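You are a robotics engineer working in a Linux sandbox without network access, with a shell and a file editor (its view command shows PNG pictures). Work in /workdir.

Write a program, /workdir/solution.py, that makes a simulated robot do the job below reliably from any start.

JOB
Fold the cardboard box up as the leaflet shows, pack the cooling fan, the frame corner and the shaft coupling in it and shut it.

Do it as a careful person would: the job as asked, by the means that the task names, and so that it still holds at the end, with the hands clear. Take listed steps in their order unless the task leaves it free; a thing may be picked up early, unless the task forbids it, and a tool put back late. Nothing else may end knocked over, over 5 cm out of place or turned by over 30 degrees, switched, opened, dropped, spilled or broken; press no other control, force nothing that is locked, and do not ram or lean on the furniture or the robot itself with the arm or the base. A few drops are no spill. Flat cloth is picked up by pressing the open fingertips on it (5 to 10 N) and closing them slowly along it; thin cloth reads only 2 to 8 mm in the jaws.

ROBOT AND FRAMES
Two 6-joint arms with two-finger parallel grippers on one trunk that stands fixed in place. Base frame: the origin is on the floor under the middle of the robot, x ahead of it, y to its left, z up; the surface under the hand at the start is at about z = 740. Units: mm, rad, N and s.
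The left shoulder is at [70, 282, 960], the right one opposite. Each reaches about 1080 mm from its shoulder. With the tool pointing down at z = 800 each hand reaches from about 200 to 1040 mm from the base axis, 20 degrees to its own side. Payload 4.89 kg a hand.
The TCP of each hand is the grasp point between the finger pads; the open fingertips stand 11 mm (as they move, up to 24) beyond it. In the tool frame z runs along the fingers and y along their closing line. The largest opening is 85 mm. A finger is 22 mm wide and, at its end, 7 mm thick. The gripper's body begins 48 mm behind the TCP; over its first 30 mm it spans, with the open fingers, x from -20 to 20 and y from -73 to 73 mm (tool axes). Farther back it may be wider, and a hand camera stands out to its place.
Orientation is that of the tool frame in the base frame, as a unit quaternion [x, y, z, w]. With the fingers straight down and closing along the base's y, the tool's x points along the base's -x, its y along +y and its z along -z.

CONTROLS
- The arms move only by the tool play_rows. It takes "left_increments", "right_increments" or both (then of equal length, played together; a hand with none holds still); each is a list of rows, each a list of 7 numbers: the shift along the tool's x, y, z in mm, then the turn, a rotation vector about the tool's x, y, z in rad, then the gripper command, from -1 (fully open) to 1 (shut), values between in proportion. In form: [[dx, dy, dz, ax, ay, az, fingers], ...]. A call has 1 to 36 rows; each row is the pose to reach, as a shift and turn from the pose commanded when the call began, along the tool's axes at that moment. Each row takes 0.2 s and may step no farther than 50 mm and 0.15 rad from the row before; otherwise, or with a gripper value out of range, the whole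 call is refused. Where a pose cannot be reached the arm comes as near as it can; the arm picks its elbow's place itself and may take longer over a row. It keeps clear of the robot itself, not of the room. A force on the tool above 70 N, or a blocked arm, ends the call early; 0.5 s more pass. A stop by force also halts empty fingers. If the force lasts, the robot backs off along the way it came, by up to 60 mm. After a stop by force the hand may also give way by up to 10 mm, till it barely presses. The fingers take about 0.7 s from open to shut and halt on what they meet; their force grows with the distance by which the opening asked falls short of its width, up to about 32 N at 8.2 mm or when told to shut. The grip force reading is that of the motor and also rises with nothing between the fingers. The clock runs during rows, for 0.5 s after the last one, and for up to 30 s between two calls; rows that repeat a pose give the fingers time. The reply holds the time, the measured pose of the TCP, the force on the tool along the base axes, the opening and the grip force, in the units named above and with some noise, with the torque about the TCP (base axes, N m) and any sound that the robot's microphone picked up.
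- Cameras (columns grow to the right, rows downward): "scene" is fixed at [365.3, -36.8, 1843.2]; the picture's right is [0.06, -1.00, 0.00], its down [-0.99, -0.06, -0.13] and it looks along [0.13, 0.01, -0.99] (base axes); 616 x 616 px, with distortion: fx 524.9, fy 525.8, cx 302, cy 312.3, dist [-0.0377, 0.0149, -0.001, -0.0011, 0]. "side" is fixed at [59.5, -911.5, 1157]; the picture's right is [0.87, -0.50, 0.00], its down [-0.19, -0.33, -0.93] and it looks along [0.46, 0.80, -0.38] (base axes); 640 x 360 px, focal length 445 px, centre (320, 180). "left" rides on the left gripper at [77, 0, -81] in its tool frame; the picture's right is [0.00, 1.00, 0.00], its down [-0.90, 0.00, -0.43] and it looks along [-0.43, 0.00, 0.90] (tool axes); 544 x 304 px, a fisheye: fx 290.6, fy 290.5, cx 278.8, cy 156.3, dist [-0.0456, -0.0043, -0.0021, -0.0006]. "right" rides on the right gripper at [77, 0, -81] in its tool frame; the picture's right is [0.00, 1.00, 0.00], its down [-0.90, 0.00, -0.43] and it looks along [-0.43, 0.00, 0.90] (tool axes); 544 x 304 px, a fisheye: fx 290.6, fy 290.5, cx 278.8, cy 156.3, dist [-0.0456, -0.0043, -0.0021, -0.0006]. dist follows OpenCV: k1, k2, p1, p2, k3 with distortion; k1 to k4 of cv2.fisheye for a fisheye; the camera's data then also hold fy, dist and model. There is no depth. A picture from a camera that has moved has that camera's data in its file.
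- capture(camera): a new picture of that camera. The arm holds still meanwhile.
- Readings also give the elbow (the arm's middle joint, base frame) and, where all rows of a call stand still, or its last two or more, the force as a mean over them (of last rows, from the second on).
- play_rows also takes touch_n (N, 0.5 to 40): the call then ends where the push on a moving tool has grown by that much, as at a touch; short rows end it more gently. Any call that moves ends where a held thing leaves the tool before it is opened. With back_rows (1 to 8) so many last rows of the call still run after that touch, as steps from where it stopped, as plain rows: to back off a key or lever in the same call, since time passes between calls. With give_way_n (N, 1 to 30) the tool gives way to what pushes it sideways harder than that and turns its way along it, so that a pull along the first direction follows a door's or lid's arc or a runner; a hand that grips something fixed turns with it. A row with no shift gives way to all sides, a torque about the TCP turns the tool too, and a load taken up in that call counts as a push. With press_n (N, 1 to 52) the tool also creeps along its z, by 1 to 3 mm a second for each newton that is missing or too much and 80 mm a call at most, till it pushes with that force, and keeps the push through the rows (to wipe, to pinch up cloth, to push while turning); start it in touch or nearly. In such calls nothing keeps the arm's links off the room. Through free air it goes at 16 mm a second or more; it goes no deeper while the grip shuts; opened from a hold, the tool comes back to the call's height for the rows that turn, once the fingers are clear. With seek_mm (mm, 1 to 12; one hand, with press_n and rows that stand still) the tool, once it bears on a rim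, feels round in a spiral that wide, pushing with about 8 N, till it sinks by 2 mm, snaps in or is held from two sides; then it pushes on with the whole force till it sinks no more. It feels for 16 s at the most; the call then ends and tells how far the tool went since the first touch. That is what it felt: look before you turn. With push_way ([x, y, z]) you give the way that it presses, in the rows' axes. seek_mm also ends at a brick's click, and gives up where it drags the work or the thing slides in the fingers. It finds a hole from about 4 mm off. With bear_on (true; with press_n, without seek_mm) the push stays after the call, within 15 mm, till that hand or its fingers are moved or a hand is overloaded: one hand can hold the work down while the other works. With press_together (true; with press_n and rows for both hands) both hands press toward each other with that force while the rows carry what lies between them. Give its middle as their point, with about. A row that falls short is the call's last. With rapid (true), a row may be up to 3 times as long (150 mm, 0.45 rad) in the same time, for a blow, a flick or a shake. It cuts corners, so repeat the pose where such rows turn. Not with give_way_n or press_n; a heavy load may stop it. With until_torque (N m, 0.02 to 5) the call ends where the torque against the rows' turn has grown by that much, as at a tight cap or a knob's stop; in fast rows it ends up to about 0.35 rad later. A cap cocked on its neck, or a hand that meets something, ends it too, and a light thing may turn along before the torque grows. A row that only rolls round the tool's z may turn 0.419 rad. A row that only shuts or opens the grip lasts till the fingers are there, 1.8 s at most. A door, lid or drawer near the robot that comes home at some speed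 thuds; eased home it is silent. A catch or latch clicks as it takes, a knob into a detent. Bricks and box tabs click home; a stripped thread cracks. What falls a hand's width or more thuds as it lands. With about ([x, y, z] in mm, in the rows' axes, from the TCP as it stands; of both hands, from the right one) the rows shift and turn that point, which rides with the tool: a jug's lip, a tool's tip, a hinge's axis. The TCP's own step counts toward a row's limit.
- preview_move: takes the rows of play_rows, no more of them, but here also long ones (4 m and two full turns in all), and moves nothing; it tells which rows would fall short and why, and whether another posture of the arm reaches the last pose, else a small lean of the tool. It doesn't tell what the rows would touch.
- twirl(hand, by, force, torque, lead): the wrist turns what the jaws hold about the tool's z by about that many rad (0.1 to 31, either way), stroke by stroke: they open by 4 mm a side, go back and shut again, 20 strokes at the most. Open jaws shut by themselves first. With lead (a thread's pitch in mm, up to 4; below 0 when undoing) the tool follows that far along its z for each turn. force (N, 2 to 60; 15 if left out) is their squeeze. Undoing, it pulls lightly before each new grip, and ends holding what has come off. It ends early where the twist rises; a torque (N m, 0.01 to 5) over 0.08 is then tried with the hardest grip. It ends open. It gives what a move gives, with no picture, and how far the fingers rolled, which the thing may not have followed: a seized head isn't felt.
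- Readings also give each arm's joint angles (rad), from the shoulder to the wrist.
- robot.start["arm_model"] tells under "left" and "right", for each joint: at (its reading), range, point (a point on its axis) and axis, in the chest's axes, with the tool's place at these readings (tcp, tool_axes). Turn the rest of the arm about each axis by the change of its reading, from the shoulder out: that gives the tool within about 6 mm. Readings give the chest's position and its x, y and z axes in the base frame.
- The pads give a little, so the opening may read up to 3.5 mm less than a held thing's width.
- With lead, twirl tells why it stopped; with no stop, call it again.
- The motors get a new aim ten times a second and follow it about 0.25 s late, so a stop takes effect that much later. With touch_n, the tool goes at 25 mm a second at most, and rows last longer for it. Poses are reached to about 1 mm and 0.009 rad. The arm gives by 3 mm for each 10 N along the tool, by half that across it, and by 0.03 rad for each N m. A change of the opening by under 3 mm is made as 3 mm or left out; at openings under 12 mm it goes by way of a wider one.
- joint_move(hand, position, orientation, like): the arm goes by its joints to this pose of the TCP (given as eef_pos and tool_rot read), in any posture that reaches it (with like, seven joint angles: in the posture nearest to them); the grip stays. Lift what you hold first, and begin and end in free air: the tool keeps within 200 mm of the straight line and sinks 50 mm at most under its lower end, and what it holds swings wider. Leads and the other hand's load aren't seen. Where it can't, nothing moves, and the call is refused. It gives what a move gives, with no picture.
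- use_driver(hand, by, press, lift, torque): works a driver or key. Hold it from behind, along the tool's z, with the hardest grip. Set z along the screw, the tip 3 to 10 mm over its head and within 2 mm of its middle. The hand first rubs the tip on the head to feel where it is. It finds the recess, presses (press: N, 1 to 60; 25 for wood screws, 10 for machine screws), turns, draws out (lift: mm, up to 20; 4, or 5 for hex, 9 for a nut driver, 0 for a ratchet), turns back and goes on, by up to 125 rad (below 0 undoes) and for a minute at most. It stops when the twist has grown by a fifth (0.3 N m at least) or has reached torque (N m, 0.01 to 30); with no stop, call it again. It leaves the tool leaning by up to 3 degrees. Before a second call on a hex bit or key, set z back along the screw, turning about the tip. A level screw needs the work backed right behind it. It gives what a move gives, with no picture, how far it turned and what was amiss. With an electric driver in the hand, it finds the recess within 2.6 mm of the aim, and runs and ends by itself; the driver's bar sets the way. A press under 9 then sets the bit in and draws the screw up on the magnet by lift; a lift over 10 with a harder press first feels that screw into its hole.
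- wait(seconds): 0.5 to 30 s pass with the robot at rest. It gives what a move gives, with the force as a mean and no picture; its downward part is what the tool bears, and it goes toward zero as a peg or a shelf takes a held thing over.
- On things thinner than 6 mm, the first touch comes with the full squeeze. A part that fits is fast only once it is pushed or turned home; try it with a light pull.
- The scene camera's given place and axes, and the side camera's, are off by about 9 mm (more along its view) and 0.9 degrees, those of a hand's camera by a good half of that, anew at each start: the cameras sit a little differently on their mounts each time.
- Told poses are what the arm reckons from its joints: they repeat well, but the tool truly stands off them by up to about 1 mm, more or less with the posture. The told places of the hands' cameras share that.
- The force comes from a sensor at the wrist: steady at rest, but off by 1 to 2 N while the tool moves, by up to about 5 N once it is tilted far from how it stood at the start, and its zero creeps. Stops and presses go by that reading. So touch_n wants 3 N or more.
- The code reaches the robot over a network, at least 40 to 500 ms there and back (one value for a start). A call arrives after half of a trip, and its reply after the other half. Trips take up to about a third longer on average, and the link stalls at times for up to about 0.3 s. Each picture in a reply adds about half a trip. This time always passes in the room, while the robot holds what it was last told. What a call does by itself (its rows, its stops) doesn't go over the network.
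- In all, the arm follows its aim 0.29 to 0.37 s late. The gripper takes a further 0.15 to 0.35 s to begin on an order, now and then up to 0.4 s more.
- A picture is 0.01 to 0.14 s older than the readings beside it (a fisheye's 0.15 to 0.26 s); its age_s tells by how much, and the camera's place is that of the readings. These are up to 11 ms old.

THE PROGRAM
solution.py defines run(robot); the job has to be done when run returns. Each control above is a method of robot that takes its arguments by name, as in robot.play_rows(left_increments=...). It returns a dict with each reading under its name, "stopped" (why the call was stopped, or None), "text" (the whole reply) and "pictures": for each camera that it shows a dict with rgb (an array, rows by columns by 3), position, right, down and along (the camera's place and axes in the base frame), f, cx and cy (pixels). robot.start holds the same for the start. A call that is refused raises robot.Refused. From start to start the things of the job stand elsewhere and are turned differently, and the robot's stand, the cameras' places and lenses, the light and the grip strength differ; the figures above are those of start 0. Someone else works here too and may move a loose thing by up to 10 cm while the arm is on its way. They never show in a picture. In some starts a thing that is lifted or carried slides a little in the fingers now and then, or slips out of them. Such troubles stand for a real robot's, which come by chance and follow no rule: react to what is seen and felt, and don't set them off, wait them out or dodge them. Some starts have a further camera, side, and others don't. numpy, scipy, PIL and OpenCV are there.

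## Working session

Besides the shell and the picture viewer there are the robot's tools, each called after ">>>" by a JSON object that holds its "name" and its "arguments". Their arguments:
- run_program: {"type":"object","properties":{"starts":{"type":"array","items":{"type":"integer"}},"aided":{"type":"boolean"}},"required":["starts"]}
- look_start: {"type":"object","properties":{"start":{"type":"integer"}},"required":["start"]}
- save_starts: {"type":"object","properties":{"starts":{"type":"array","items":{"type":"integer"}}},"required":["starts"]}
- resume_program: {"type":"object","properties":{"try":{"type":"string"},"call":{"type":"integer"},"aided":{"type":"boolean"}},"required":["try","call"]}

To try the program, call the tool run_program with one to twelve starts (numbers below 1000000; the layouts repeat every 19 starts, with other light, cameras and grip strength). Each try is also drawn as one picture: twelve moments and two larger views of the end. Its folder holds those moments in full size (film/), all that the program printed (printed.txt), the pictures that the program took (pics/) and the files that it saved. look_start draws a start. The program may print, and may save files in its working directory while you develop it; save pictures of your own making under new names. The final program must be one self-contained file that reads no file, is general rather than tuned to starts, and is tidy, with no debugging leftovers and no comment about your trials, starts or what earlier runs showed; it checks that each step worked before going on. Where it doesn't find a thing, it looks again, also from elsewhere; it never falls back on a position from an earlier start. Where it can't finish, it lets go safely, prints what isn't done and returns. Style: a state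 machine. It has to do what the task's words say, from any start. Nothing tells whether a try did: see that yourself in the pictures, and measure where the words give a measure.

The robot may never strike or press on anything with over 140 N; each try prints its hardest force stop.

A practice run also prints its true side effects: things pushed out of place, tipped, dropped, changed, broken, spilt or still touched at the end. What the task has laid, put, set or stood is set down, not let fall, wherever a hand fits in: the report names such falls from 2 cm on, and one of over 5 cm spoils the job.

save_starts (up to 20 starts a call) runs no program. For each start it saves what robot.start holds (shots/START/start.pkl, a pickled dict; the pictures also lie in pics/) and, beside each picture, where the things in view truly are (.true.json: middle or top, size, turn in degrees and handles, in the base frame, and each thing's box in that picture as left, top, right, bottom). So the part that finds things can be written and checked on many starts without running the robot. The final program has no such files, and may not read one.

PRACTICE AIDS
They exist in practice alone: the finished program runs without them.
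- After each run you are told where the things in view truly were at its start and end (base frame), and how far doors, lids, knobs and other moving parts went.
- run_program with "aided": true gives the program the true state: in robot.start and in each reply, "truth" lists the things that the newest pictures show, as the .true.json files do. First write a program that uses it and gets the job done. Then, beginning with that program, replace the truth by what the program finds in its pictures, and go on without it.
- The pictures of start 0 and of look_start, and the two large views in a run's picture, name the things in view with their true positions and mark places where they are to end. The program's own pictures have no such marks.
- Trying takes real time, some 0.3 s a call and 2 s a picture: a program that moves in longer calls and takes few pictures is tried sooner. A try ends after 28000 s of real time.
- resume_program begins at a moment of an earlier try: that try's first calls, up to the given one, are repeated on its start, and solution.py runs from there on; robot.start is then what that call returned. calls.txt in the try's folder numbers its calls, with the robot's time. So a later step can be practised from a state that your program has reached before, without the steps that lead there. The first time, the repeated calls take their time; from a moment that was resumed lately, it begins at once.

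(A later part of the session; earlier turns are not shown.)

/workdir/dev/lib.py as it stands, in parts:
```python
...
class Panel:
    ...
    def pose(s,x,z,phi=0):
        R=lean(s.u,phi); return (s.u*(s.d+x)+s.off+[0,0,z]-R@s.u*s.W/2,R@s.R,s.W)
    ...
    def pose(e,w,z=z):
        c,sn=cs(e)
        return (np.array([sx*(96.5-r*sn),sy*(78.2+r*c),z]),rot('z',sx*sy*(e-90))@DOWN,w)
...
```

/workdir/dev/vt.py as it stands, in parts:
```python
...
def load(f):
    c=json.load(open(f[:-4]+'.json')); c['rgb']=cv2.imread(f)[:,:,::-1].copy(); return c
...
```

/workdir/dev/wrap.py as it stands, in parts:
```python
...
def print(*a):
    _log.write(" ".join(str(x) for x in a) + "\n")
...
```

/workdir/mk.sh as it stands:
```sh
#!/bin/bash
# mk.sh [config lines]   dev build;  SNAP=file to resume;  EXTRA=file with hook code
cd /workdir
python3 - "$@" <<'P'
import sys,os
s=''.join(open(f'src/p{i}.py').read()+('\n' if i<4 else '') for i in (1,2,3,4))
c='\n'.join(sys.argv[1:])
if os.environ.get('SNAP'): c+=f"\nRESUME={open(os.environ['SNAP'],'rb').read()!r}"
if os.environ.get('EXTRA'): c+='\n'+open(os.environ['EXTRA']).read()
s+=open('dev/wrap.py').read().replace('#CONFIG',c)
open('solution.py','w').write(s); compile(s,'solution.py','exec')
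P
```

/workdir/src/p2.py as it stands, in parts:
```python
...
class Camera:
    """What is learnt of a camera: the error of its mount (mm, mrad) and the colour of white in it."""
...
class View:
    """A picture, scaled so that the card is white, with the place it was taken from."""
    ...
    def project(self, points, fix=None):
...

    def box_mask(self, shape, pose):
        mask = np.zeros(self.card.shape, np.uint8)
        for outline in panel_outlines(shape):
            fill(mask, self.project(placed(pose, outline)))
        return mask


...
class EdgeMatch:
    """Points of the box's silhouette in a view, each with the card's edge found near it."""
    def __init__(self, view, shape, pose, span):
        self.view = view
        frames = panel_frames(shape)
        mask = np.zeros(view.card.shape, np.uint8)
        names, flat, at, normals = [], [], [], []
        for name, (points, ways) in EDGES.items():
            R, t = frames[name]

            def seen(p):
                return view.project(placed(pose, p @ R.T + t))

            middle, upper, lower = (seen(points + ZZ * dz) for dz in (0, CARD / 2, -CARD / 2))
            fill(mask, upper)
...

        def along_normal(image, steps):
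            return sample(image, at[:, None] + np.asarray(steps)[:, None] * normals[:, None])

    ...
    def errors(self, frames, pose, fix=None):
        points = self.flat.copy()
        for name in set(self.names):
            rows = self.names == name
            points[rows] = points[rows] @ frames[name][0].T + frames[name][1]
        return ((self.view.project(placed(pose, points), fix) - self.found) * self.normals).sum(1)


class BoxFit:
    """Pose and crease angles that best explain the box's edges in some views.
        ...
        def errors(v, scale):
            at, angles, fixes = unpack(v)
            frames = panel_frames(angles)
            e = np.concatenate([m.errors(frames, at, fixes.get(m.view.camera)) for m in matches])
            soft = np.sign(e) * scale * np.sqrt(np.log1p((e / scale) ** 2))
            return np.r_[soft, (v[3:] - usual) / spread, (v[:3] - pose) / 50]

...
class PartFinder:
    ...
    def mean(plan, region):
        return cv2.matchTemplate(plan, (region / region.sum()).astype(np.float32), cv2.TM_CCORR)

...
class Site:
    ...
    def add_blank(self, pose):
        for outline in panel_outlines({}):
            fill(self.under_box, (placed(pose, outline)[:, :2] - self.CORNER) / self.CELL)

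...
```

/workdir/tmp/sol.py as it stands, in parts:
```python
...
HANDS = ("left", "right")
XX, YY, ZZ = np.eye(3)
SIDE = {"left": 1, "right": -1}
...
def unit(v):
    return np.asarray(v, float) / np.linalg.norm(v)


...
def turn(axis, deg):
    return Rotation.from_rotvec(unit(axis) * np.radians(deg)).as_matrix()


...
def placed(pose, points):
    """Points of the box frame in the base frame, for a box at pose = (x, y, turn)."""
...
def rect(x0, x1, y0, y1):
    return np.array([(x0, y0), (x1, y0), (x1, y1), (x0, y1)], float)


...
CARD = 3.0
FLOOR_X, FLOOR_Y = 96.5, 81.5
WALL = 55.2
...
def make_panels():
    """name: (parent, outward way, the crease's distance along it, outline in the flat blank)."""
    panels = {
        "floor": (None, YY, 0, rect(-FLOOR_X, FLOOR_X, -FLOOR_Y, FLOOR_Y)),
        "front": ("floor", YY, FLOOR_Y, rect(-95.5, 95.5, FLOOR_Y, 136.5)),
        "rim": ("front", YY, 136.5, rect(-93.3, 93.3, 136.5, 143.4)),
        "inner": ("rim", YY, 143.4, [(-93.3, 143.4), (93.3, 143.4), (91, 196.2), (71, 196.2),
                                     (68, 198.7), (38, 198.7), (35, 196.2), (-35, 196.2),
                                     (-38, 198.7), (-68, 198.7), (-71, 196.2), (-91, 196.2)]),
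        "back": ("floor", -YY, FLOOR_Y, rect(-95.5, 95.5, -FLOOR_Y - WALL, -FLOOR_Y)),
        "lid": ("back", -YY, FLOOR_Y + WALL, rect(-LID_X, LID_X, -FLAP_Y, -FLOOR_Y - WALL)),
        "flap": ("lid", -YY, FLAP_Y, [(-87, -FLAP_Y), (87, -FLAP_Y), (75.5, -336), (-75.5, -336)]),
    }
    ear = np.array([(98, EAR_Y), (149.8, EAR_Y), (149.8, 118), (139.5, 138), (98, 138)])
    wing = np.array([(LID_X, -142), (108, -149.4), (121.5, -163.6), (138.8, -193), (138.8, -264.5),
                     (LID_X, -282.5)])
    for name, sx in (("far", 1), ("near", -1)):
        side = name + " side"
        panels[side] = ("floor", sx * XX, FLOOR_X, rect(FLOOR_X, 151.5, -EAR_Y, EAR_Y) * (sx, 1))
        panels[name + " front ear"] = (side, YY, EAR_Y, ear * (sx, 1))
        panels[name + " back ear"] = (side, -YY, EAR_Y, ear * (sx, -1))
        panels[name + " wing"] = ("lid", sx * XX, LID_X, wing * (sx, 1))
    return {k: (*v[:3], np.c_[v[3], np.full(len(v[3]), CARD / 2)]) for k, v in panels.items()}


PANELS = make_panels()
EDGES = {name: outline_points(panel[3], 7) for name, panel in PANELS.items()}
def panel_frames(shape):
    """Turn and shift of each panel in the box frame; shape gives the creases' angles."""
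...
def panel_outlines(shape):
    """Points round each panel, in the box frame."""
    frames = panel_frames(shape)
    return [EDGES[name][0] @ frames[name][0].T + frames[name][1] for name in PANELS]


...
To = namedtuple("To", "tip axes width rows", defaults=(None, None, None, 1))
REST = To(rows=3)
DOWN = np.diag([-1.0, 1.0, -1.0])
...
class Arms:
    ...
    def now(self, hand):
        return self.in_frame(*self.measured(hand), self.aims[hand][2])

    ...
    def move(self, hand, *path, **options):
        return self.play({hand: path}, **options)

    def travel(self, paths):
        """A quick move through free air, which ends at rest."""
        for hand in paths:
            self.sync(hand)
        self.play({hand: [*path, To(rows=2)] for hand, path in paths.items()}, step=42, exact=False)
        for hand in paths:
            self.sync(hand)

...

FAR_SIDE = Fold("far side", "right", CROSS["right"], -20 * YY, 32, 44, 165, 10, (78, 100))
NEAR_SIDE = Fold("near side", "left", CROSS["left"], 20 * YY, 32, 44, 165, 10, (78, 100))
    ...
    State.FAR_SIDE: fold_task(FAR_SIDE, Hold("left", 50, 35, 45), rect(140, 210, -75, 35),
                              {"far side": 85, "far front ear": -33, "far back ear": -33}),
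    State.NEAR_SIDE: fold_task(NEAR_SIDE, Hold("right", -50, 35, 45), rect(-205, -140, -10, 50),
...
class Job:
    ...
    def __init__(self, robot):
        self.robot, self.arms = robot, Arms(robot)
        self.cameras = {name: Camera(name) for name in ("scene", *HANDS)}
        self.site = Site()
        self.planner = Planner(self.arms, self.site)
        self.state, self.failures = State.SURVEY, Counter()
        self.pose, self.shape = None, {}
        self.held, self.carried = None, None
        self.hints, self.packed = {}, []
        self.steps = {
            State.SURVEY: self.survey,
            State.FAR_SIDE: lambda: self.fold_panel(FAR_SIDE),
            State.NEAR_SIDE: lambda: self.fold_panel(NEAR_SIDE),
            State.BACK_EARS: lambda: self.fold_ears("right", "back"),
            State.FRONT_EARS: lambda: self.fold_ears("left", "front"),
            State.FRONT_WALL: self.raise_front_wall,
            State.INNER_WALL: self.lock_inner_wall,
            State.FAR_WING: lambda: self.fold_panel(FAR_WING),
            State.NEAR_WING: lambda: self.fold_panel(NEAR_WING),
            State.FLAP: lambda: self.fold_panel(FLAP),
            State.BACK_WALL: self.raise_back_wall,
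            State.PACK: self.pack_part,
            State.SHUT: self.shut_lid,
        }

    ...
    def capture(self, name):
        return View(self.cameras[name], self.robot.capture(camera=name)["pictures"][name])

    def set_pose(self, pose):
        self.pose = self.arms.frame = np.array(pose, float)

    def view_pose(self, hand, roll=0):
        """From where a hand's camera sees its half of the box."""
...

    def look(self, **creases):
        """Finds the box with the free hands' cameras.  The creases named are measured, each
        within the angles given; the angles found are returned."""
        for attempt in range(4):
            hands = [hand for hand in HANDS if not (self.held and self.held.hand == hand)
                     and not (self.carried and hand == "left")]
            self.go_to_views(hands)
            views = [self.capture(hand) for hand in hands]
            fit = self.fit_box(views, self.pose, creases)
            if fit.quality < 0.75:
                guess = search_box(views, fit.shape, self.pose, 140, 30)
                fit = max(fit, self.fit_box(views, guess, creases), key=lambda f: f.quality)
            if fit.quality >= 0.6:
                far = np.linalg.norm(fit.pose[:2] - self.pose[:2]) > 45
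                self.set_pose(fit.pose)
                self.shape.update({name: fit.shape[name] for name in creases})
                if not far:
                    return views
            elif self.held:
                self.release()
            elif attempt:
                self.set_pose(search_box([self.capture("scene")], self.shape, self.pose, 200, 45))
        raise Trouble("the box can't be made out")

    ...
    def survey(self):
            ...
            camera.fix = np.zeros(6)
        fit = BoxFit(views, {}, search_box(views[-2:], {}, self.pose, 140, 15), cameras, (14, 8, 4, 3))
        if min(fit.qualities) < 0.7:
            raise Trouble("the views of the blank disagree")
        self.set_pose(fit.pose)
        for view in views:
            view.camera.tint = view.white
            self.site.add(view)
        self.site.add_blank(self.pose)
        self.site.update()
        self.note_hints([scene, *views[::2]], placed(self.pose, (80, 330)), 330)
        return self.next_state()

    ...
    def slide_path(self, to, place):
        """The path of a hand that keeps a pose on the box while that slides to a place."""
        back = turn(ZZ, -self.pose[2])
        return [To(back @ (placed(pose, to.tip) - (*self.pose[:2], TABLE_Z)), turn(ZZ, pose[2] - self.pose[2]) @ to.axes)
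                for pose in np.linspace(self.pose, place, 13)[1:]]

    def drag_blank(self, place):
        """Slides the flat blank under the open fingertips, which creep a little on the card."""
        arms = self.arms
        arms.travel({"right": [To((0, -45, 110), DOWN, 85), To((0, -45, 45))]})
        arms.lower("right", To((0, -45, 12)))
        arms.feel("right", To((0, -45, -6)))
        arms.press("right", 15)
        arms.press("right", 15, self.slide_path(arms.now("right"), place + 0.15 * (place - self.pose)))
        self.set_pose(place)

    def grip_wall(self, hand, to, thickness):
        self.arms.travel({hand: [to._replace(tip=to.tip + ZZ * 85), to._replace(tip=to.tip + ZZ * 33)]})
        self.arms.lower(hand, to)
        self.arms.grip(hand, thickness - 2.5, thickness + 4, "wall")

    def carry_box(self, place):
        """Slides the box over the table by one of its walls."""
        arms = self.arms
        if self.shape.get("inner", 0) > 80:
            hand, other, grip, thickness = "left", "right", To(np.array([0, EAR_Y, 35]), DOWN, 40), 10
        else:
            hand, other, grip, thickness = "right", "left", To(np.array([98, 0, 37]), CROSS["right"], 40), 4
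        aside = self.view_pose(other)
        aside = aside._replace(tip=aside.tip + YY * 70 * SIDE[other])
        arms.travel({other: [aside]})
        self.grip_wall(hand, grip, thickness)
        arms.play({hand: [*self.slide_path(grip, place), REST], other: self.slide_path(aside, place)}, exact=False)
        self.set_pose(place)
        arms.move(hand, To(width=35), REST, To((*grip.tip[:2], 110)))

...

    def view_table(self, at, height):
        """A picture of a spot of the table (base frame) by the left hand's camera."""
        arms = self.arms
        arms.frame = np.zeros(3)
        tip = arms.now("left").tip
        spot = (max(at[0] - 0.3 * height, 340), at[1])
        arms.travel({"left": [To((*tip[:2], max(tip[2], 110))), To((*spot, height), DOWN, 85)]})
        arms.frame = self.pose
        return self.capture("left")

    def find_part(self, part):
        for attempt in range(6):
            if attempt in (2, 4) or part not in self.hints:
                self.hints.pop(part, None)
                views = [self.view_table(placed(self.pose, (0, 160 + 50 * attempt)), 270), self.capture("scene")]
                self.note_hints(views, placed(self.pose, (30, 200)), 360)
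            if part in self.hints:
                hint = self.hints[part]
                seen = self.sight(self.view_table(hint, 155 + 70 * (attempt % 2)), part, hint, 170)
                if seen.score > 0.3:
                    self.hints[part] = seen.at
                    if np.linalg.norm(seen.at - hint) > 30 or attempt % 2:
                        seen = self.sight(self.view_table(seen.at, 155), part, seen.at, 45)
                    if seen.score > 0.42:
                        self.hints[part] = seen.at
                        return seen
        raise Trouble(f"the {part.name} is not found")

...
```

View /workdir/runs/027_start9/film.png

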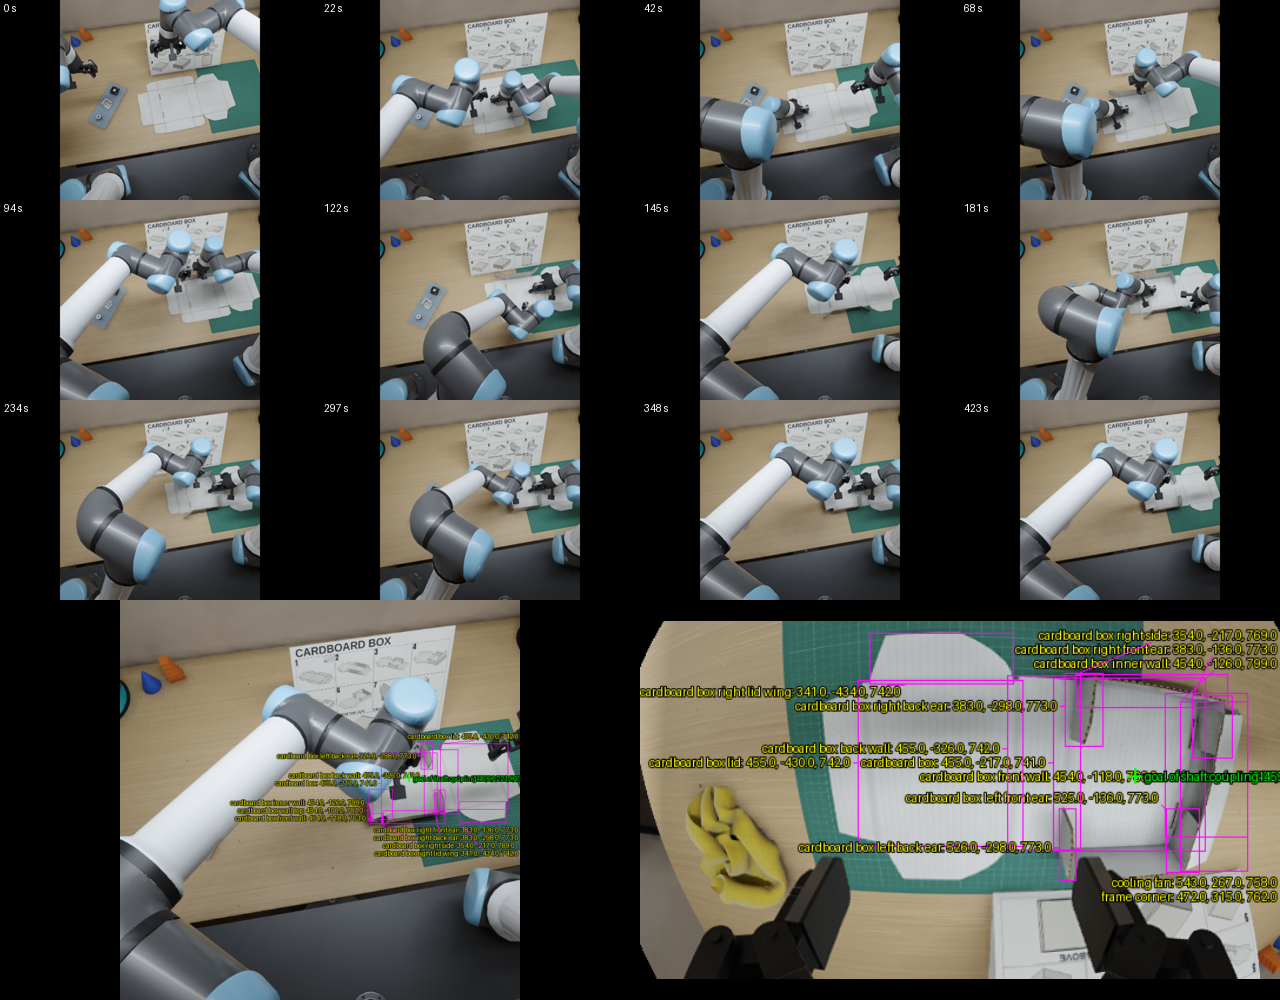

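```bash
cd /workdir && awk '/== NEAR_SIDE/{f=1} f' runs/027_start8/log.txt | cut -c1-330 | head -12; cat > dev/fitview.py <<'E'
import sys,glob,pickle,zlib,base64,re; sys.path.insert(0,'/workdir'); sys.path.insert(0,'/workdir/tmp')
from sol import *
from dev.vt import *
np.set_printoptions(precision=1,suppress=True,linewidth=200)
def snap(run,state,k=0):
    f=sorted(glob.glob(f'/workdir/runs/{run}/snap_*_{state}.b64'),key=lambda f:int(f.split('snap_')[1].split('_')[0]))[k]
    sn=pickle.loads(zlib.decompress(base64.b64decode(open(f,'rb').read())))
    cams={h:Camera(h) for h in (*HANDS,'scene')}
    for h in cams: cams[h].fix,cams[h].tint=sn['cams'][h]
    sn['cameras']=cams; sn['n']=int(f.split('snap_')[1].split('_')[0]); return sn
def handpics(run): return [f for f in sorted(glob.glob(f'/workdir/runs/{run}/pics/*.png')) if '/000_' not in f and 'side' not in f]
def view(sn,f): return View(sn['cameras'][f[:-4].split('_')[-1]],load(f))
def draw(v,shape,pose,z=2):
    im=cv2.resize(np.clip(v.rgb[...,::-1]*230,0,255).astype(np.uint8),None,fx=z,fy=z,interpolation=cv2.INTER_CUBIC)
    for o in panel_outlines(shape):
        for p in v.project(placed(pose,o)): cv2.circle(im,tuple(int(x) for x in (p+.5)*z),0,(255,0,0),-1)
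    m=EdgeMatch(v,shape,pose,3); e=m.errors(panel_frames(shape),pose)
    for p,x in zip(m.found,e): cv2.circle(im,tuple(int(x) for x in (p+.5)*z),2,(0,200,0) if abs(x)<1.5 else (0,0,255),-1)
    return im[::-1,::-1]
E
cat src/p1.py src/p2.py src/p3.py src/p4.py > tmp/sol.py; cat > tmp/t4.py <<'E'
from dev.fitview import *
run='027_start5'; fs=handpics(run); ims=[]
for st,k in (('BACK_EARS',14),('FRONT_EARS',16),('FRONT_WALL',18),('INNER_WALL',20)):
    sn=snap(run,st); v=view(sn,fs[k]); F=BoxFit([v],sn['plain']['shape'],sn['plain']['pose']); print(fs[k],F.quality,{k:round(a) for k,a in F.shape.items()})
    ims.append(draw(v,F.shape,F.pose))
cv2.imwrite('tmp/a.png',np.vstack([np.hstack([i[100:,150:950] for i in ims[k:k+2]]) for k in (0,2)]))
E
PYTHONPATH=$PYTHONPATH:/workdir python3 tmp/t4.py
```

```text
== NEAR_SIDE #27 53s pics 9 
    #28 55s L [ 0.7 47.8 87.1] F[ 1.1 -0.5 -1.1] w0  
    #29 58s L [ -3.1  95.6 222.1] F[-0.2  0.   0.2] w85  
  #31 58s fit l+r q0.94 [91. 97.] [ 430.7 -305.2   34.2] moved [-0.   0.4  0. ] err [0.7 0.8 0.2]   0.1s
  plan NEAR_SIDE from [ 430.7 -305.2   34.2] margin [-75.] to [ 530.  -335.2    0. ] work [17.] body [29.5] 1 previews 1.2s
    #33 61s L [ -2.3 164.3 234.9] F[-0.2  0.1 -0.1] w85  
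    #34 65s R [ 96.6   0.5 111.2] F[-0.5 -0.4 -0.4] w40 right hand out of reach, approached as far as the arm can: row 14 (row 14: the arm would meet the other arm; short by 3.0 mm and 0.0 rad) 
    #35 66s R [96.7  0.5 99.8] F[-0.4 -0.2 -0.4] w40 right hand out of reach, approached as far as the arm can: row 1 (row 1: the arm would meet the other arm; short by 31.0 mm and 0.0 rad) 
NEAR_SIDE: a pose is out of reach
    #36 68s L [ -2.8 164.3 284.3] F[-0.5  0.2 -0.2] w85 R [ 96.7   0.5 149.9] F[-0.3 -0.1 -0.7] w40  
    #37 71s L [ -2.8 112.1 247.3] F[-0.3  0.4  0.5] w85 R [ 65.7 -43.5 167.3] F[-0.1 -0.  -0.3] w85 left hand out of reach, approached as far as the arm can: row 4 (row 4: the arm would meet the other arm; short by 21.0 mm and 0.0 rad) 
  #39 71s fit l+r q0.88 [93. 81.] [ 430.5 -305.    34.3] moved [-0.2  0.2  0.1] err [0.5 1.  0.3]   0.1s
/workdir/runs/027_start5/pics/075_left.png 0.6157024793388429 {'far side': 84, 'far front ear': -33, 'far back ear': -31, 'near side': 97, 'near front ear': -35, 'near back ear': -35}
/workdir/runs/027_start5/pics/101_right.png 0.7276264591439688 {'far side': 85, 'far front ear': -32, 'far back ear': 86, 'near side': 98, 'near front ear': -33, 'near back ear': 86}
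/workdir/runs/027_start5/pics/126_left.png 0.7277486910994765 {'far side': 85, 'far front ear': 86, 'far back ear': 84, 'near side': 85, 'near front ear': 86, 'near back ear': 86}
/workdir/runs/027_start5/pics/141_left.png 0.7514792899408284 {'far side': 84, 'far front ear': 86, 'far back ear': 85, 'near side': 86, 'near front ear': 86, 'near back ear': 86, 'front': 45, 'rim': 26, 'inner': 6}
```

View /workdir/tmp/a.png

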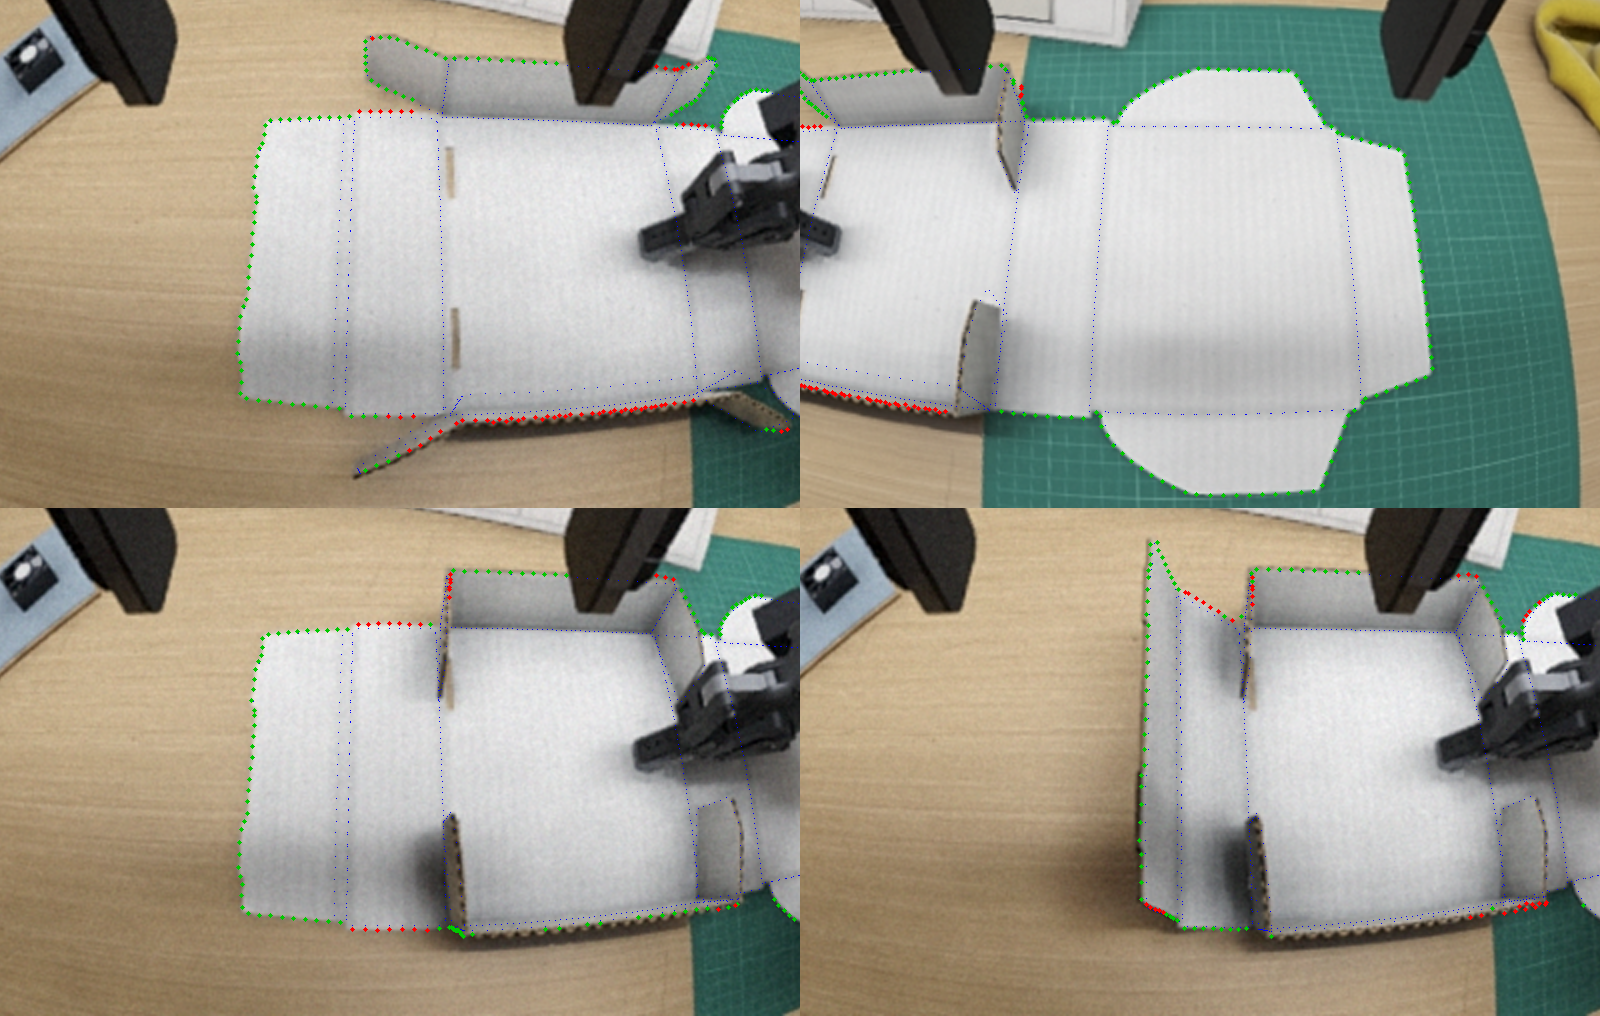

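```bash
cd /workdir && python3 - <<'E'
p='src/p2.py'; s=open(p).read()
a=s.index("        mask = np.zeros(view.card.shape, np.uint8)\n        names, flat"); b=s.index("        def along_normal(image, steps):")
s=s[:a]+"""        mask = view.box_mask(shape, pose)
        names, flat, at, normals = [], [], [], []
        for name, (points, ways) in EDGES.items():
            R, t = frames[name]
            facing = view.facing(pose, R, points.mean(0) @ R.T + t)
            if abs(facing) > 0.15:
                face = points + ZZ * np.sign(facing) * CARD / 2
                seen, ahead = (view.project(placed(pose, p @ R.T + t)) for p in (face, face + ways))
                normal = (ahead - seen)[:, ::-1] * (1, -1)
                normal /= np.linalg.norm(normal, axis=1, keepdims=True).clip(1e-6)
                names += [name] * len(points)
                flat.append(face)
                at.append(seen)
                normals.append(normal * np.sign(cv2.contourArea(seen.astype(np.float32), oriented=True)))
        flat, at, normals = np.vstack(flat), np.vstack(at), np.vstack(normals)

"""+s[b:]
s=s.replace("""    def box_mask(self, shape, pose):
""","""    def facing(self, pose, axes, point):
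        \"\"\"The sine of the angle at which a panel is seen; negative from its outer side.\"\"\"
        return unit(self.position - placed(pose, point)) @ turn(ZZ, pose[2]) @ axes[:, 2]

    def box_mask(self, shape, pose):
""")
open(p,'w').write(s)
E
cat src/p1.py src/p2.py src/p3.py src/p4.py > tmp/sol.py; cat > tmp/t5.py <<'E'
from dev.fitview import *
import collections
E=collections.defaultdict(list)
for run,ks in (('027_start5',(('FAR_SIDE',None),('BACK_EARS',14),('FRONT_EARS',16),('FRONT_WALL',18),('INNER_WALL',20))),('027_start9',(('FAR_SIDE',None),('BACK_EARS',18),('FRONT_EARS',20),('FRONT_WALL',22),('INNER_WALL',24))),('027_start8',(('FAR_SIDE',None),))):
  fs=handpics(run)
  for st,k in ks:
    sn=snap(run,st); vs=[view(sn,f) for f in (fs[1:7] if k is None else [fs[k]])]
    shape={k:(83 if 'side' in k else v) for k,v in sn['plain']['shape'].items()}
    F=BoxFit(vs,shape,sn['plain']['pose'],[sn['cameras'][h] for h in HANDS] if k is None else ()); print(st,round(F.quality,2),F.pose,{k:round(a) for k,a in F.shape.items() if 'ear' not in k})
    for v in vs:
        m=EdgeMatch(v,F.shape,F.pose,4); e=m.errors(panel_frames(F.shape),F.pose)
        for n,p,x in zip(m.names,m.flat,e):
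            o=PANELS[n][3]; 
            key='X' if abs(abs(p[0])-abs(o[:,0]).max())<2.5 else 'Y' if abs(abs(p[1])-abs(o[:,1]).max())<.1 else 'o'
            E[n.replace('far ','').replace('near ',''),key].append(x)
for k in sorted(E): print(k,len(E[k]),round(float(np.median(E[k])),2),end='; ')
E
PYTHONPATH=$PYTHONPATH:/workdir python3 tmp/t5.py
```

```text
FAR_SIDE 1.0 [ 473.1 -186.2   -6.6] {}
BACK_EARS 0.72 [ 515.9 -297.4   -1.2] {'far side': 82}
FRONT_EARS 0.84 [ 516.  -298.6   -1.4] {'far side': 82}
FRONT_WALL 0.72 [ 516.  -299.1   -1.4] {'far side': 82}
INNER_WALL 0.74 [ 516.2 -301.4   -1.3] {'far side': 81, 'front': 45, 'rim': 25, 'inner': 4}
FAR_SIDE 1.0 [420.7 -54.6   1.3] {}
BACK_EARS 0.69 [ 454.4 -214.    -0.6] {'far side': 81}
FRONT_EARS 0.82 [ 455.  -215.    -0.5] {'far side': 82}
FRONT_WALL 0.73 [ 454.6 -214.1   -0.4] {'far side': 82}
INNER_WALL 0.72 [ 454.7 -214.8   -0.3] {'far side': 81, 'front': 47, 'rim': 25, 'inner': 4}
FAR_SIDE 0.99 [ 430.7 -304.4   34.5] {}
('back', 'X') 58 -1.14; ('back ear', 'X') 253 0.24; ('back ear', 'Y') 189 -0.27; ('back ear', 'o') 100 0.08; ('flap', 'X') 69 -0.21; ('flap', 'Y') 375 -0.08; ('flap', 'o') 159 -0.15; ('floor', 'X') 38 -3.5; ('front', 'X') 103 -1.83; ('front', 'Y') 9 -1.07; ('front ear', 'X') 212 0.17; ('front ear', 'Y') 184 0.03; ('front ear', 'o') 75 0.09; ('inner', 'X') 325 -0.2; ('inner', 'Y') 155 -0.28; ('inner', 'o') 391 -0.03; ('lid', 'X') 72 -0.61; ('lid', 'Y') 35 -0.23; ('rim', 'X') 43 -0.38; ('side', 'X') 678 0.1; ('side', 'Y') 57 -0.7; ('wing', 'X') 403 -0.1; ('wing', 'o') 628 -0.36; 
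```

```bash
cd /workdir && python3 - <<'E'
p='src/p2.py'; s=open(p).read()
s=s.replace("            if abs(facing) > 0.15:\n","            if abs(facing) > 0.15 and name != \"floor\":\n")
open(p,'w').write(s)
p='src/p1.py'; s=open(p).read()
s=s.replace("rect(-95.5, 95.5, FLOOR_Y, 136.5)","rect(-97.5, 97.5, FLOOR_Y, 136.5)").replace("rect(-95.5, 95.5, -FLOOR_Y - WALL","rect(-97, 97, -FLOOR_Y - WALL")
open(p,'w').write(s)
p='src/p3.py'; s=open(p).read()
s=s.replace("32, 44, 165, 10, (78, 100))","32, 44, 174, 12, (75, 110))").replace('side": 85,','side": 88,').replace('ear": -33','ear": -35')
open(p,'w').write(s)
p='src/p4.py'; s=open(p).read()
a=s.index("        aside = self.view_pose(other)\n"); b=s.index("        self.set_pose(place)\n        arms.move(hand, To(width=35)")
s=s[:a]+"""        y = max(place[1] * SIDE[other], self.pose[1] * SIDE[other]) + (300 if other == "left" else 400)
        self.go_over_table(other, (450, y * SIDE[other]), self.VIEW_HEIGHT)
        self.grip_wall(hand, grip, thickness)
        arms.move(hand, *self.slide_path(grip, place), REST, exact=False)
"""+s[b:]
a=s.index("    def view_table(self, at, height):"); b=s.index("    def find_part(")
s=s[:a]+'''    def view_table(self, at, height):
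        """A picture of a spot of the table (base frame) by the left hand's camera."""
        self.go_over_table("left", (max(at[0] - 0.3 * height, 340), at[1]), height)
        return self.capture("left")

'''+s[b:]
s=s.replace('''    def look(self, **creases):''','''    def go_over_table(self, hand, spot, height):
        """Takes an empty hand to a spot of the base frame."""
        arms = self.arms
        arms.frame = np.zeros(3)
        try:
            tip = arms.now(hand).tip
            there = (spot[0], min(spot[1], self.left_limit), height)
            arms.travel({hand: [To((*tip[:2], max(tip[2], 110))), To(there, DOWN, 85)]})
        finally:
            arms.frame = self.pose

    def look(self, **creases):''')
s=s.replace("""        self.site.add_blank(self.pose)
""","""        self.left_limit = self.pose[1] + 500
        self.site.add_blank(self.pose)
""")
s=s.replace("        self.pose, self.shape = None, {}\n","        self.pose, self.shape, self.left_limit = None, {}, np.inf\n")
open(p,'w').write(s)
E
cat src/p1.py src/p2.py src/p3.py src/p4.py > tmp/sol.py; PYTHONPATH=$PYTHONPATH:/workdir python3 tmp/t5.py | cut -c1-700; ./mk.sh "VERBOSE=2" "STOP='INNER_WALL'"
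```

```text
FAR_SIDE 1.0 [ 473.1 -186.2   -6.6] {}
BACK_EARS 0.85 [ 516.1 -297.4   -1.2] {'far side': 82}
FRONT_EARS 0.84 [ 516.  -298.6   -1.4] {'far side': 82}
FRONT_WALL 0.82 [ 516.  -299.    -1.4] {'far side': 82}
INNER_WALL 0.82 [ 516.3 -301.2   -1.3] {'far side': 81, 'front': 45, 'rim': 26, 'inner': 5}
FAR_SIDE 1.0 [420.7 -54.6   1.3] {}
BACK_EARS 0.79 [ 454.6 -214.    -0.6] {'far side': 81}
FRONT_EARS 0.85 [ 455.  -215.    -0.5] {'far side': 82}
FRONT_WALL 0.81 [ 454.7 -214.1   -0.4] {'far side': 82}
INNER_WALL 0.78 [ 455.  -214.5   -0.4] {'far side': 81, 'front': 46, 'rim': 26, 'inner': 5}
FAR_SIDE 0.99 [ 430.7 -304.4   34.5] {}
('back', 'X') 59 -0.12; ('back', 'Y') 8 -1.31; ('back ear', 'X') 253 0.24; ('back ear', 'Y') 189 -0.26; ('back ear', 'o') 97 0.08; ('flap', 'X') 69 -0.2; ('flap', 'Y') 375 -0.07; ('flap', 'o') 159 -0.15; ('front', 'X') 99 -0.42; ('front', 'Y') 40 -0.46; ('front ear', 'X') 212 0.17; ('front ear', 'Y') 183 0.04; ('front ear', 'o') 75 0.08; ('inner', 'X') 325 -0.21; ('inner', 'Y') 154 -0.27; ('inner', 'o') 390 -0.02; ('lid', 'X') 72 -0.64; ('lid', 'Y') 35 -0.25; ('rim', 'X') 43 -0.39; ('rim', 'Y') 1 -4.0; ('side', 'X') 678 0.1; ('side', 'Y') 55 -0.74; ('wing', 'X') 404 -0.11; ('wing', 'o') 620 -0.36; 
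```

>>> {"name": "run_program", "arguments": {"starts": [5,8,17], "aided": true}}

```text
start 5: the program ran to its end; ended at 310 s after 111 calls; force stops 0; side effects: spares is still touched; picture: runs/028_start5/film.png
truly, at the start (base frame, mm): cardboard box middle [472.0, -186.0, 741.0], turned 174.0 degrees; cooling fan middle [669.0, 101.0, 758.0], turned -134.0 degrees; cardboard box inside top [472.0, -188.0, 743.0], turned 174.0 degrees; frame corner middle [613.0, 166.0, 762.0], turned -148.0 degrees; shaft coupling middle [558.0, 231.0, 763.0], turned -140.0 degrees; cardboard box left back ear middle [584.0, -307.0, 741.0], turned to 0.0 degrees (shut 90.0, open 0.0); cardboard box leaflet middle [812.0, -261.0, 873.0], turned -103.0 degrees; cardboard box left side middle [596.0, -200.0, 741.0], turned to 0.0 degrees (shut 90.0, open 0.0); cardboard box left lid wing middle [561.0, -414.0, 741.0], turned to 0.0 degrees (shut 90.0, open 0.0); cardboard box back wall middle [460.0, -294.0, 741.0], turned to -0.0 degrees (shut 90.0, open 0.0); spares board middle [613.0, 166.0, 744.0], turned -140.0 degrees; cardboard box lid middle [449.0, -398.0, 741.0], turned to 0.0 degrees (shut 90.0, open 0.0); cardboard box left front ear middle [608.0, -93.0, 741.0], turned to -0.0 degrees (shut 90.0, open 0.0); cardboard box lid flap middle [437.0, -497.0, 741.0], turned to 0.0 degrees (shut 90.0, open 0.0); cardboard box front wall middle [485.0, -77.0, 741.0], turned to -0.0 degrees (shut 90.0, open 0.0); cardboard box right back ear middle [337.0, -279.0, 741.0], turned to 0.0 degrees (shut 90.0, open 0.0)
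truly, at the end (base frame, mm): cardboard box middle [516.0, -298.0, 741.0], turned 179.0 degrees; cooling fan middle [669.0, 101.0, 758.0], turned -134.0 degrees; cardboard box inside top [516.0, -300.0, 743.0], turned 179.0 degrees; frame corner middle [613.0, 166.0, 762.0], turned -148.0 degrees; shaft coupling middle [558.0, 231.0, 763.0], turned -140.0 degrees; cardboard box back wall middle [515.0, -407.0, 741.0], turned to 0.3 degrees (shut 90.0, open 0.0); cardboard box left back ear middle [584.0, -379.0, 771.0], turned to 86.0 degrees (shut 90.0, open 0.0); cardboard box right back ear middle [446.0, -378.0, 771.0], turned to 85.4 degrees (shut 90.0, open 0.0); cardboard box left side middle [614.0, -299.0, 769.0], turned to 86.5 degrees (shut 90.0, open 0.0); cardboard box right side middle [418.0, -297.0, 769.0], turned to 86.2 degrees (shut 90.0, open 0.0); cardboard box lid middle [514.0, -511.0, 742.0], turned to -0.2 degrees (shut 90.0, open 0.0); cardboard box left front ear middle [586.0, -218.0, 771.0], turned to 85.7 degrees (shut 90.0, open 0.0); cardboard box right front ear middle [448.0, -217.0, 771.0], turned to 85.9 degrees (shut 90.0, open 0.0); cardboard box front wall middle [517.0, -197.0, 761.0], turned to 45.2 degrees (shut 90.0, open 0.0); cardboard box inner wall middle [517.0, -169.0, 813.0], turned to 6.8 degrees (shut 90.0, open 0.0); cardboard box wall top middle [517.0, -177.0, 784.0], turned to 24.6 degrees (shut 90.0, open 0.0)
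truly, parts that move: cardboard box left back ear turns from 90 (shut) to 0 (open) degrees: 0 at the start, -38.5 to 157.6 on the way, 86 at the end; cardboard box left side turns from 90 (shut) to 0 (open) degrees: 0 at the start, 0 to 90.2 on the way, 86.5 at the end; cardboard box left lid wing turns from 90 (shut) to 0 (open) degrees: 0 at the start, 0 to 0 on the way, 0 at the end; cardboard box back wall turns from 90 (shut) to 0 (open) degrees: -0 at the start, -0.2 to 0.4 on the way, 0.3 at the end; cardboard box lid turns from 90 (shut) to 0 (open) degrees: 0 at the start, -0.5 to 0 on the way, -0.2 at the end; cardboard box left front ear turns from 90 (shut) to 0 (open) degrees: -0 at the start, -38.5 to 156.9 on the way, 85.7 at the end; cardboard box lid flap turns from 90 (shut) to 0 (open) degrees: 0 at the start, 0 to 0 on the way, 0 at the end; cardboard box front wall turns from 90 (shut) to 0 (open) degrees: -0 at the start, -0 to 45.2 on the way, 45.2 at the end

start 8: the program ran to its end; ended at 258 s after 111 calls; force stops 0; side effects: spares is still touched; picture: runs/028_start8/film.png
truly, at the start (base frame, mm): cardboard box middle [431.0, -305.0, 741.0], turned -145.0 degrees; cooling fan middle [339.0, 105.0, 758.0], turned 86.0 degrees; cardboard box inside top [432.0, -306.0, 743.0], turned -145.0 degrees; frame corner middle [422.0, 89.0, 762.0], turned 72.0 degrees; shaft coupling middle [506.0, 74.0, 763.0], turned 80.0 degrees; cardboard box left lid wing middle [647.0, -418.0, 741.0], turned to 0.0 degrees (shut 90.0, open 0.0); cardboard box lid middle [552.0, -480.0, 741.0], turned to 0.0 degrees (shut 90.0, open 0.0); cardboard box lid flap middle [609.0, -562.0, 741.0], turned to 0.0 degrees (shut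 90.0, open 0.0); cardboard box left back ear middle [594.0, -323.0, 741.0], turned to 0.0 degrees (shut 90.0, open 0.0); cardboard box back wall middle [493.0, -395.0, 741.0], turned to -0.0 degrees (shut 90.0, open 0.0); cardboard box leaflet middle [797.0, -274.0, 873.0], turned -92.0 degrees; cardboard box right lid wing middle [461.0, -547.0, 741.0], turned to 0.0 degrees (shut 90.0, open 0.0); spares board middle [422.0, 89.0, 744.0], turned 80.0 degrees; cardboard box right back ear middle [390.0, -464.0, 741.0], turned to 0.0 degrees (shut 90.0, open 0.0); cardboard box left side middle [533.0, -234.0, 741.0], turned to 0.0 degrees (shut 90.0, open 0.0); cardboard box left front ear middle [471.0, -146.0, 741.0], turned to -0.0 degrees (shut 90.0, open 0.0)
truly, at the end (base frame, mm): cardboard box middle [535.0, -335.0, 741.0], turned 179.0 degrees; cooling fan middle [339.0, 105.0, 758.0], turned 86.0 degrees; cardboard box inside top [535.0, -337.0, 743.0], turned 179.0 degrees; frame corner middle [422.0, 89.0, 762.0], turned 72.0 degrees; shaft coupling middle [506.0, 74.0, 763.0], turned 80.0 degrees; cardboard box back wall middle [534.0, -444.0, 741.0], turned to 0.3 degrees (shut 90.0, open 0.0); cardboard box left back ear middle [603.0, -417.0, 771.0], turned to 84.6 degrees (shut 90.0, open 0.0); cardboard box right back ear middle [464.0, -415.0, 771.0], turned to 84.2 degrees (shut 90.0, open 0.0); cardboard box left side middle [633.0, -336.0, 769.0], turned to 86.0 degrees (shut 90.0, open 0.0); cardboard box right side middle [436.0, -334.0, 769.0], turned to 85.1 degrees (shut 90.0, open 0.0); cardboard box lid middle [533.0, -548.0, 742.0], turned to -0.2 degrees (shut 90.0, open 0.0); cardboard box left front ear middle [605.0, -254.0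, 771.0], turned to 84.2 degrees (shut 90.0, open 0.0); cardboard box right front ear middle [466.0, -253.0, 771.0], turned to 84.7 degrees (shut 90.0, open 0.0); cardboard box front wall middle [536.0, -234.0, 761.0], turned to 45.1 degrees (shut 90.0, open 0.0); cardboard box inner wall middle [536.0, -205.0, 813.0], turned to 4.6 degrees (shut 90.0, open 0.0); cardboard box wall top middle [536.0, -213.0, 784.0], turned to 25.5 degrees (shut 90.0, open 0.0)
truly, parts that move: cardboard box left lid wing turns from 90 (shut) to 0 (open) degrees: 0 at the start, 0 to 0 on the way, 0 at the end; cardboard box lid turns from 90 (shut) to 0 (open) degrees: 0 at the start, -0.4 to 0.1 on the way, -0.2 at the end; cardboard box lid flap turns from 90 (shut) to 0 (open) degrees: 0 at the start, 0 to 0 on the way, 0 at the end; cardboard box left back ear turns from 90 (shut) to 0 (open) degrees: 0 at the start, -38.7 to 157.1 on the way, 84.6 at the end; cardboard box back wall turns from 90 (shut) to 0 (open) degrees: -0 at the start, -0.1 to 0.4 on the way, 0.3 at the end; cardboard box right lid wing turns from 90 (shut) to 0 (open) degrees: 0 at the start, 0 to 0.2 on the way, 0.2 at the end; cardboard box right back ear turns from 90 (shut) to 0 (open) degrees: 0 at the start, -36.3 to 156.2 on the way, 84.2 at the end; cardboard box left side turns from 90 (shut) to 0 (open) degrees: 0 at the start, 0 to 90.2 on the way, 86 at the end

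start 17: the program ran to its end; ended at 295 s after 122 calls; force stops 0; side effects: spares is still touched; picture: runs/028_start17/film.png
truly, at the start (base frame, mm): cardboard box middle [534.0, -306.0, 741.0], turned 177.0 degrees; cooling fan middle [503.0, 206.0, 758.0], turned 71.0 degrees; cardboard box inside top [534.0, -308.0, 743.0], turned 177.0 degrees; frame corner middle [580.0, 170.0, 762.0], turned 57.0 degrees; shaft coupling middle [658.0, 134.0, 763.0], turned 65.0 degrees; spares board middle [580.0, 170.0, 744.0], turned 65.0 degrees; cardboard box front wall middle [539.0, -197.0, 741.0], turned to -0.0 degrees (shut 90.0, open 0.0); cardboard box wall top middle [541.0, -166.0, 741.0], turned to -0.0 degrees (shut 90.0, open 0.0); cardboard box left side middle [658.0, -312.0, 741.0], turned to 0.0 degrees (shut 90.0, open 0.0); cardboard box right side middle [410.0, -300.0, 741.0], turned to 0.0 degrees (shut 90.0, open 0.0); cardboard box back wall middle [529.0, -415.0, 741.0], turned to -0.0 degrees (shut 90.0, open 0.0); cardboard box inner wall middle [542.0, -135.0, 741.0], turned to 0.0 degrees (shut 90.0, open 0.0); cardboard box left front ear middle [663.0, -204.0, 741.0], turned to -0.0 degrees (shut 90.0, open 0.0); cardboard box right front ear middle [415.0, -193.0, 741.0], turned to -0.0 degrees (shut 90.0, open 0.0); cardboard box leaflet middle [821.0, -213.0, 873.0], turned -92.0 degrees; cardboard box left back ear middle [653.0, -419.0, 741.0], turned to 0.0 degrees (shut 90.0, open 0.0)
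truly, at the end (base frame, mm): cardboard box middle [544.0, -337.0, 741.0], turned 180.0 degrees; cooling fan middle [503.0, 206.0, 758.0], turned 71.0 degrees; cardboard box inside top [544.0, -339.0, 743.0], turned 180.0 degrees; frame corner middle [580.0, 170.0, 762.0], turned 57.0 degrees; shaft coupling middle [658.0, 134.0, 763.0], turned 65.0 degrees; cardboard box back wall middle [543.0, -446.0, 741.0], turned to 0.3 degrees (shut 90.0, open 0.0); cardboard box left back ear middle [613.0, -419.0, 771.0], turned to 84.8 degrees (shut 90.0, open 0.0); cardboard box right back ear middle [474.0, -418.0, 771.0], turned to 84.8 degrees (shut 90.0, open 0.0); cardboard box left side middle [643.0, -338.0, 769.0], turned to 85.8 degrees (shut 90.0, open 0.0); cardboard box right side middle [446.0, -336.0, 769.0], turned to 85.7 degrees (shut 90.0, open 0.0); cardboard box lid middle [543.0, -550.0, 742.0], turned to -0.3 degrees (shut 90.0, open 0.0); cardboard box left front ear middle [614.0, -257.0, 771.0], turned to 84.5 degrees (shut 90.0, open 0.0); cardboard box right front ear middle [476.0, -256.0, 771.0], turned to 84.8 degrees (shut 90.0, open 0.0); cardboard box front wall middle [545.0, -236.0, 761.0], turned to 45.3 degrees (shut 90.0, open 0.0); cardboard box inner wall middle [545.0, -208.0, 813.0], turned to 4.4 degrees (shut 90.0, open 0.0); cardboard box wall top middle [545.0, -216.0, 784.0], turned to 25.4 degrees (shut 90.0, open 0.0)
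truly, parts that move: cardboard box front wall turns from 90 (shut) to 0 (open) degrees: -0 at the start, -0 to 45.3 on the way, 45.3 at the end; cardboard box wall top turns from 90 (shut) to 0 (open) degrees: -0 at the start, -0 to 25.4 on the way, 25.4 at the end; cardboard box left side turns from 90 (shut) to 0 (open) degrees: 0 at the start, 0 to 90.6 on the way, 85.8 at the end; cardboard box right side turns from 90 (shut) to 0 (open) degrees: 0 at the start, 0 to 90.8 on the way, 85.7 at the end; cardboard box back wall turns from 90 (shut) to 0 (open) degrees: -0 at the start, -0 to 0.4 on the way, 0.3 at the end; cardboard box inner wall turns from 90 (shut) to 0 (open) degrees: 0 at the start, 0 to 16.6 on the way, 4.4 at the end; cardboard box left front ear turns from 90 (shut) to 0 (open) degrees: -0 at the start, -38.4 to 156 on the way, 84.5 at the end; cardboard box right front ear turns from 90 (shut) to 0 (open) degrees: -0 at the start, -37.6 to 156.7 on the way, 84.8 at the end
```

```bash
cd /workdir; for s in 5 8 17; do echo "## $s"; grep -v "^    #\|sight" runs/028_start$s/log.txt | cut -c1-150 | grep -v "fit.*q0.[89]\|fit.*q1" | head -24; grep "left side\|right side" runs/028_start$s/log.txt | sed 's/.*{/{/' | head -5; grep "out of reach\|leant" runs/028_start$s/log.txt | cut -c1-250; done
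```

```text
## 5
== SURVEY #0 0s pics 0 
== FAR_SIDE #11 17s pics 7 
== NEAR_SIDE #28 66s pics 9 
  plan NEAR_SIDE from [ 473.3 -186.7   -6.9] margin [-5.] to [ 510.  -296.7    0. ] work [18.2] body [29.4] 1 previews 1.3s
== BACK_EARS #58 146s pics 15 
== FRONT_EARS #78 212s pics 17 
== FRONT_WALL #98 277s pics 19 
  #111 309s fit l q0.78 [78.] [ 516.2 -299.    -0.8] moved [ 0.1 -1.5  0.1] err [ 0.2 -1.   0.2]   0.1s
== end #111 309s pics 21 {}
{'left side': 2}
{'left side': 31}
{'left side': 10}
{'left back ear': -38, 'left side': 86, 'left front ear': -38}
{'left side': 90}
## 8
== SURVEY #0 0s pics 0 
== FAR_SIDE #11 14s pics 7 
== NEAR_SIDE #28 54s pics 9 
  plan NEAR_SIDE from [ 430.7 -305.1   34.2] margin [-75.1] to [ 530.  -335.1    0. ] work [17.] body [28.2] 1 previews 1.2s
== BACK_EARS #58 121s pics 15 
== FRONT_EARS #78 178s pics 17 
== FRONT_WALL #98 233s pics 19 
== end #111 258s pics 21 {}
{'left side': 30}
{'left side': 9}
{'left back ear': -39, 'left side': 86, 'left front ear': -39}
{'left side': 90}
{'left side': 86}
## 17
== SURVEY #0 0s pics 0 
== FAR_SIDE #11 15s pics 7 
  plan FAR_SIDE from [ 534.8 -306.7   -2.7] margin [-23.2] to [ 480.  -306.7   -2.7] work [31.] body [38.1] 1 previews 0.2s
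== NEAR_SIDE #39 77s pics 13 
  plan NEAR_SIDE from [ 486.1 -305.6   -2.3] margin [-0.9] to [ 540.  -335.6    0. ] work [26.1] body [49.2] 1 previews 1.3s
== BACK_EARS #69 150s pics 19 
== FRONT_EARS #89 209s pics 21 
== FRONT_WALL #109 267s pics 23 
  #122 295s fit l q0.77 [77.] [ 544.4 -338.2   -0.6] moved [ 0.4 -1.   0.1] err [ 0.4 -1.2 -0.6]   0.1s
== end #122 295s pics 25 {}
{'left side': 2}
{'left side': 31}
{'left side': 10}
{'left side': 86, 'left front ear': -38, 'left back ear': -38}
{'left side': 90}
```

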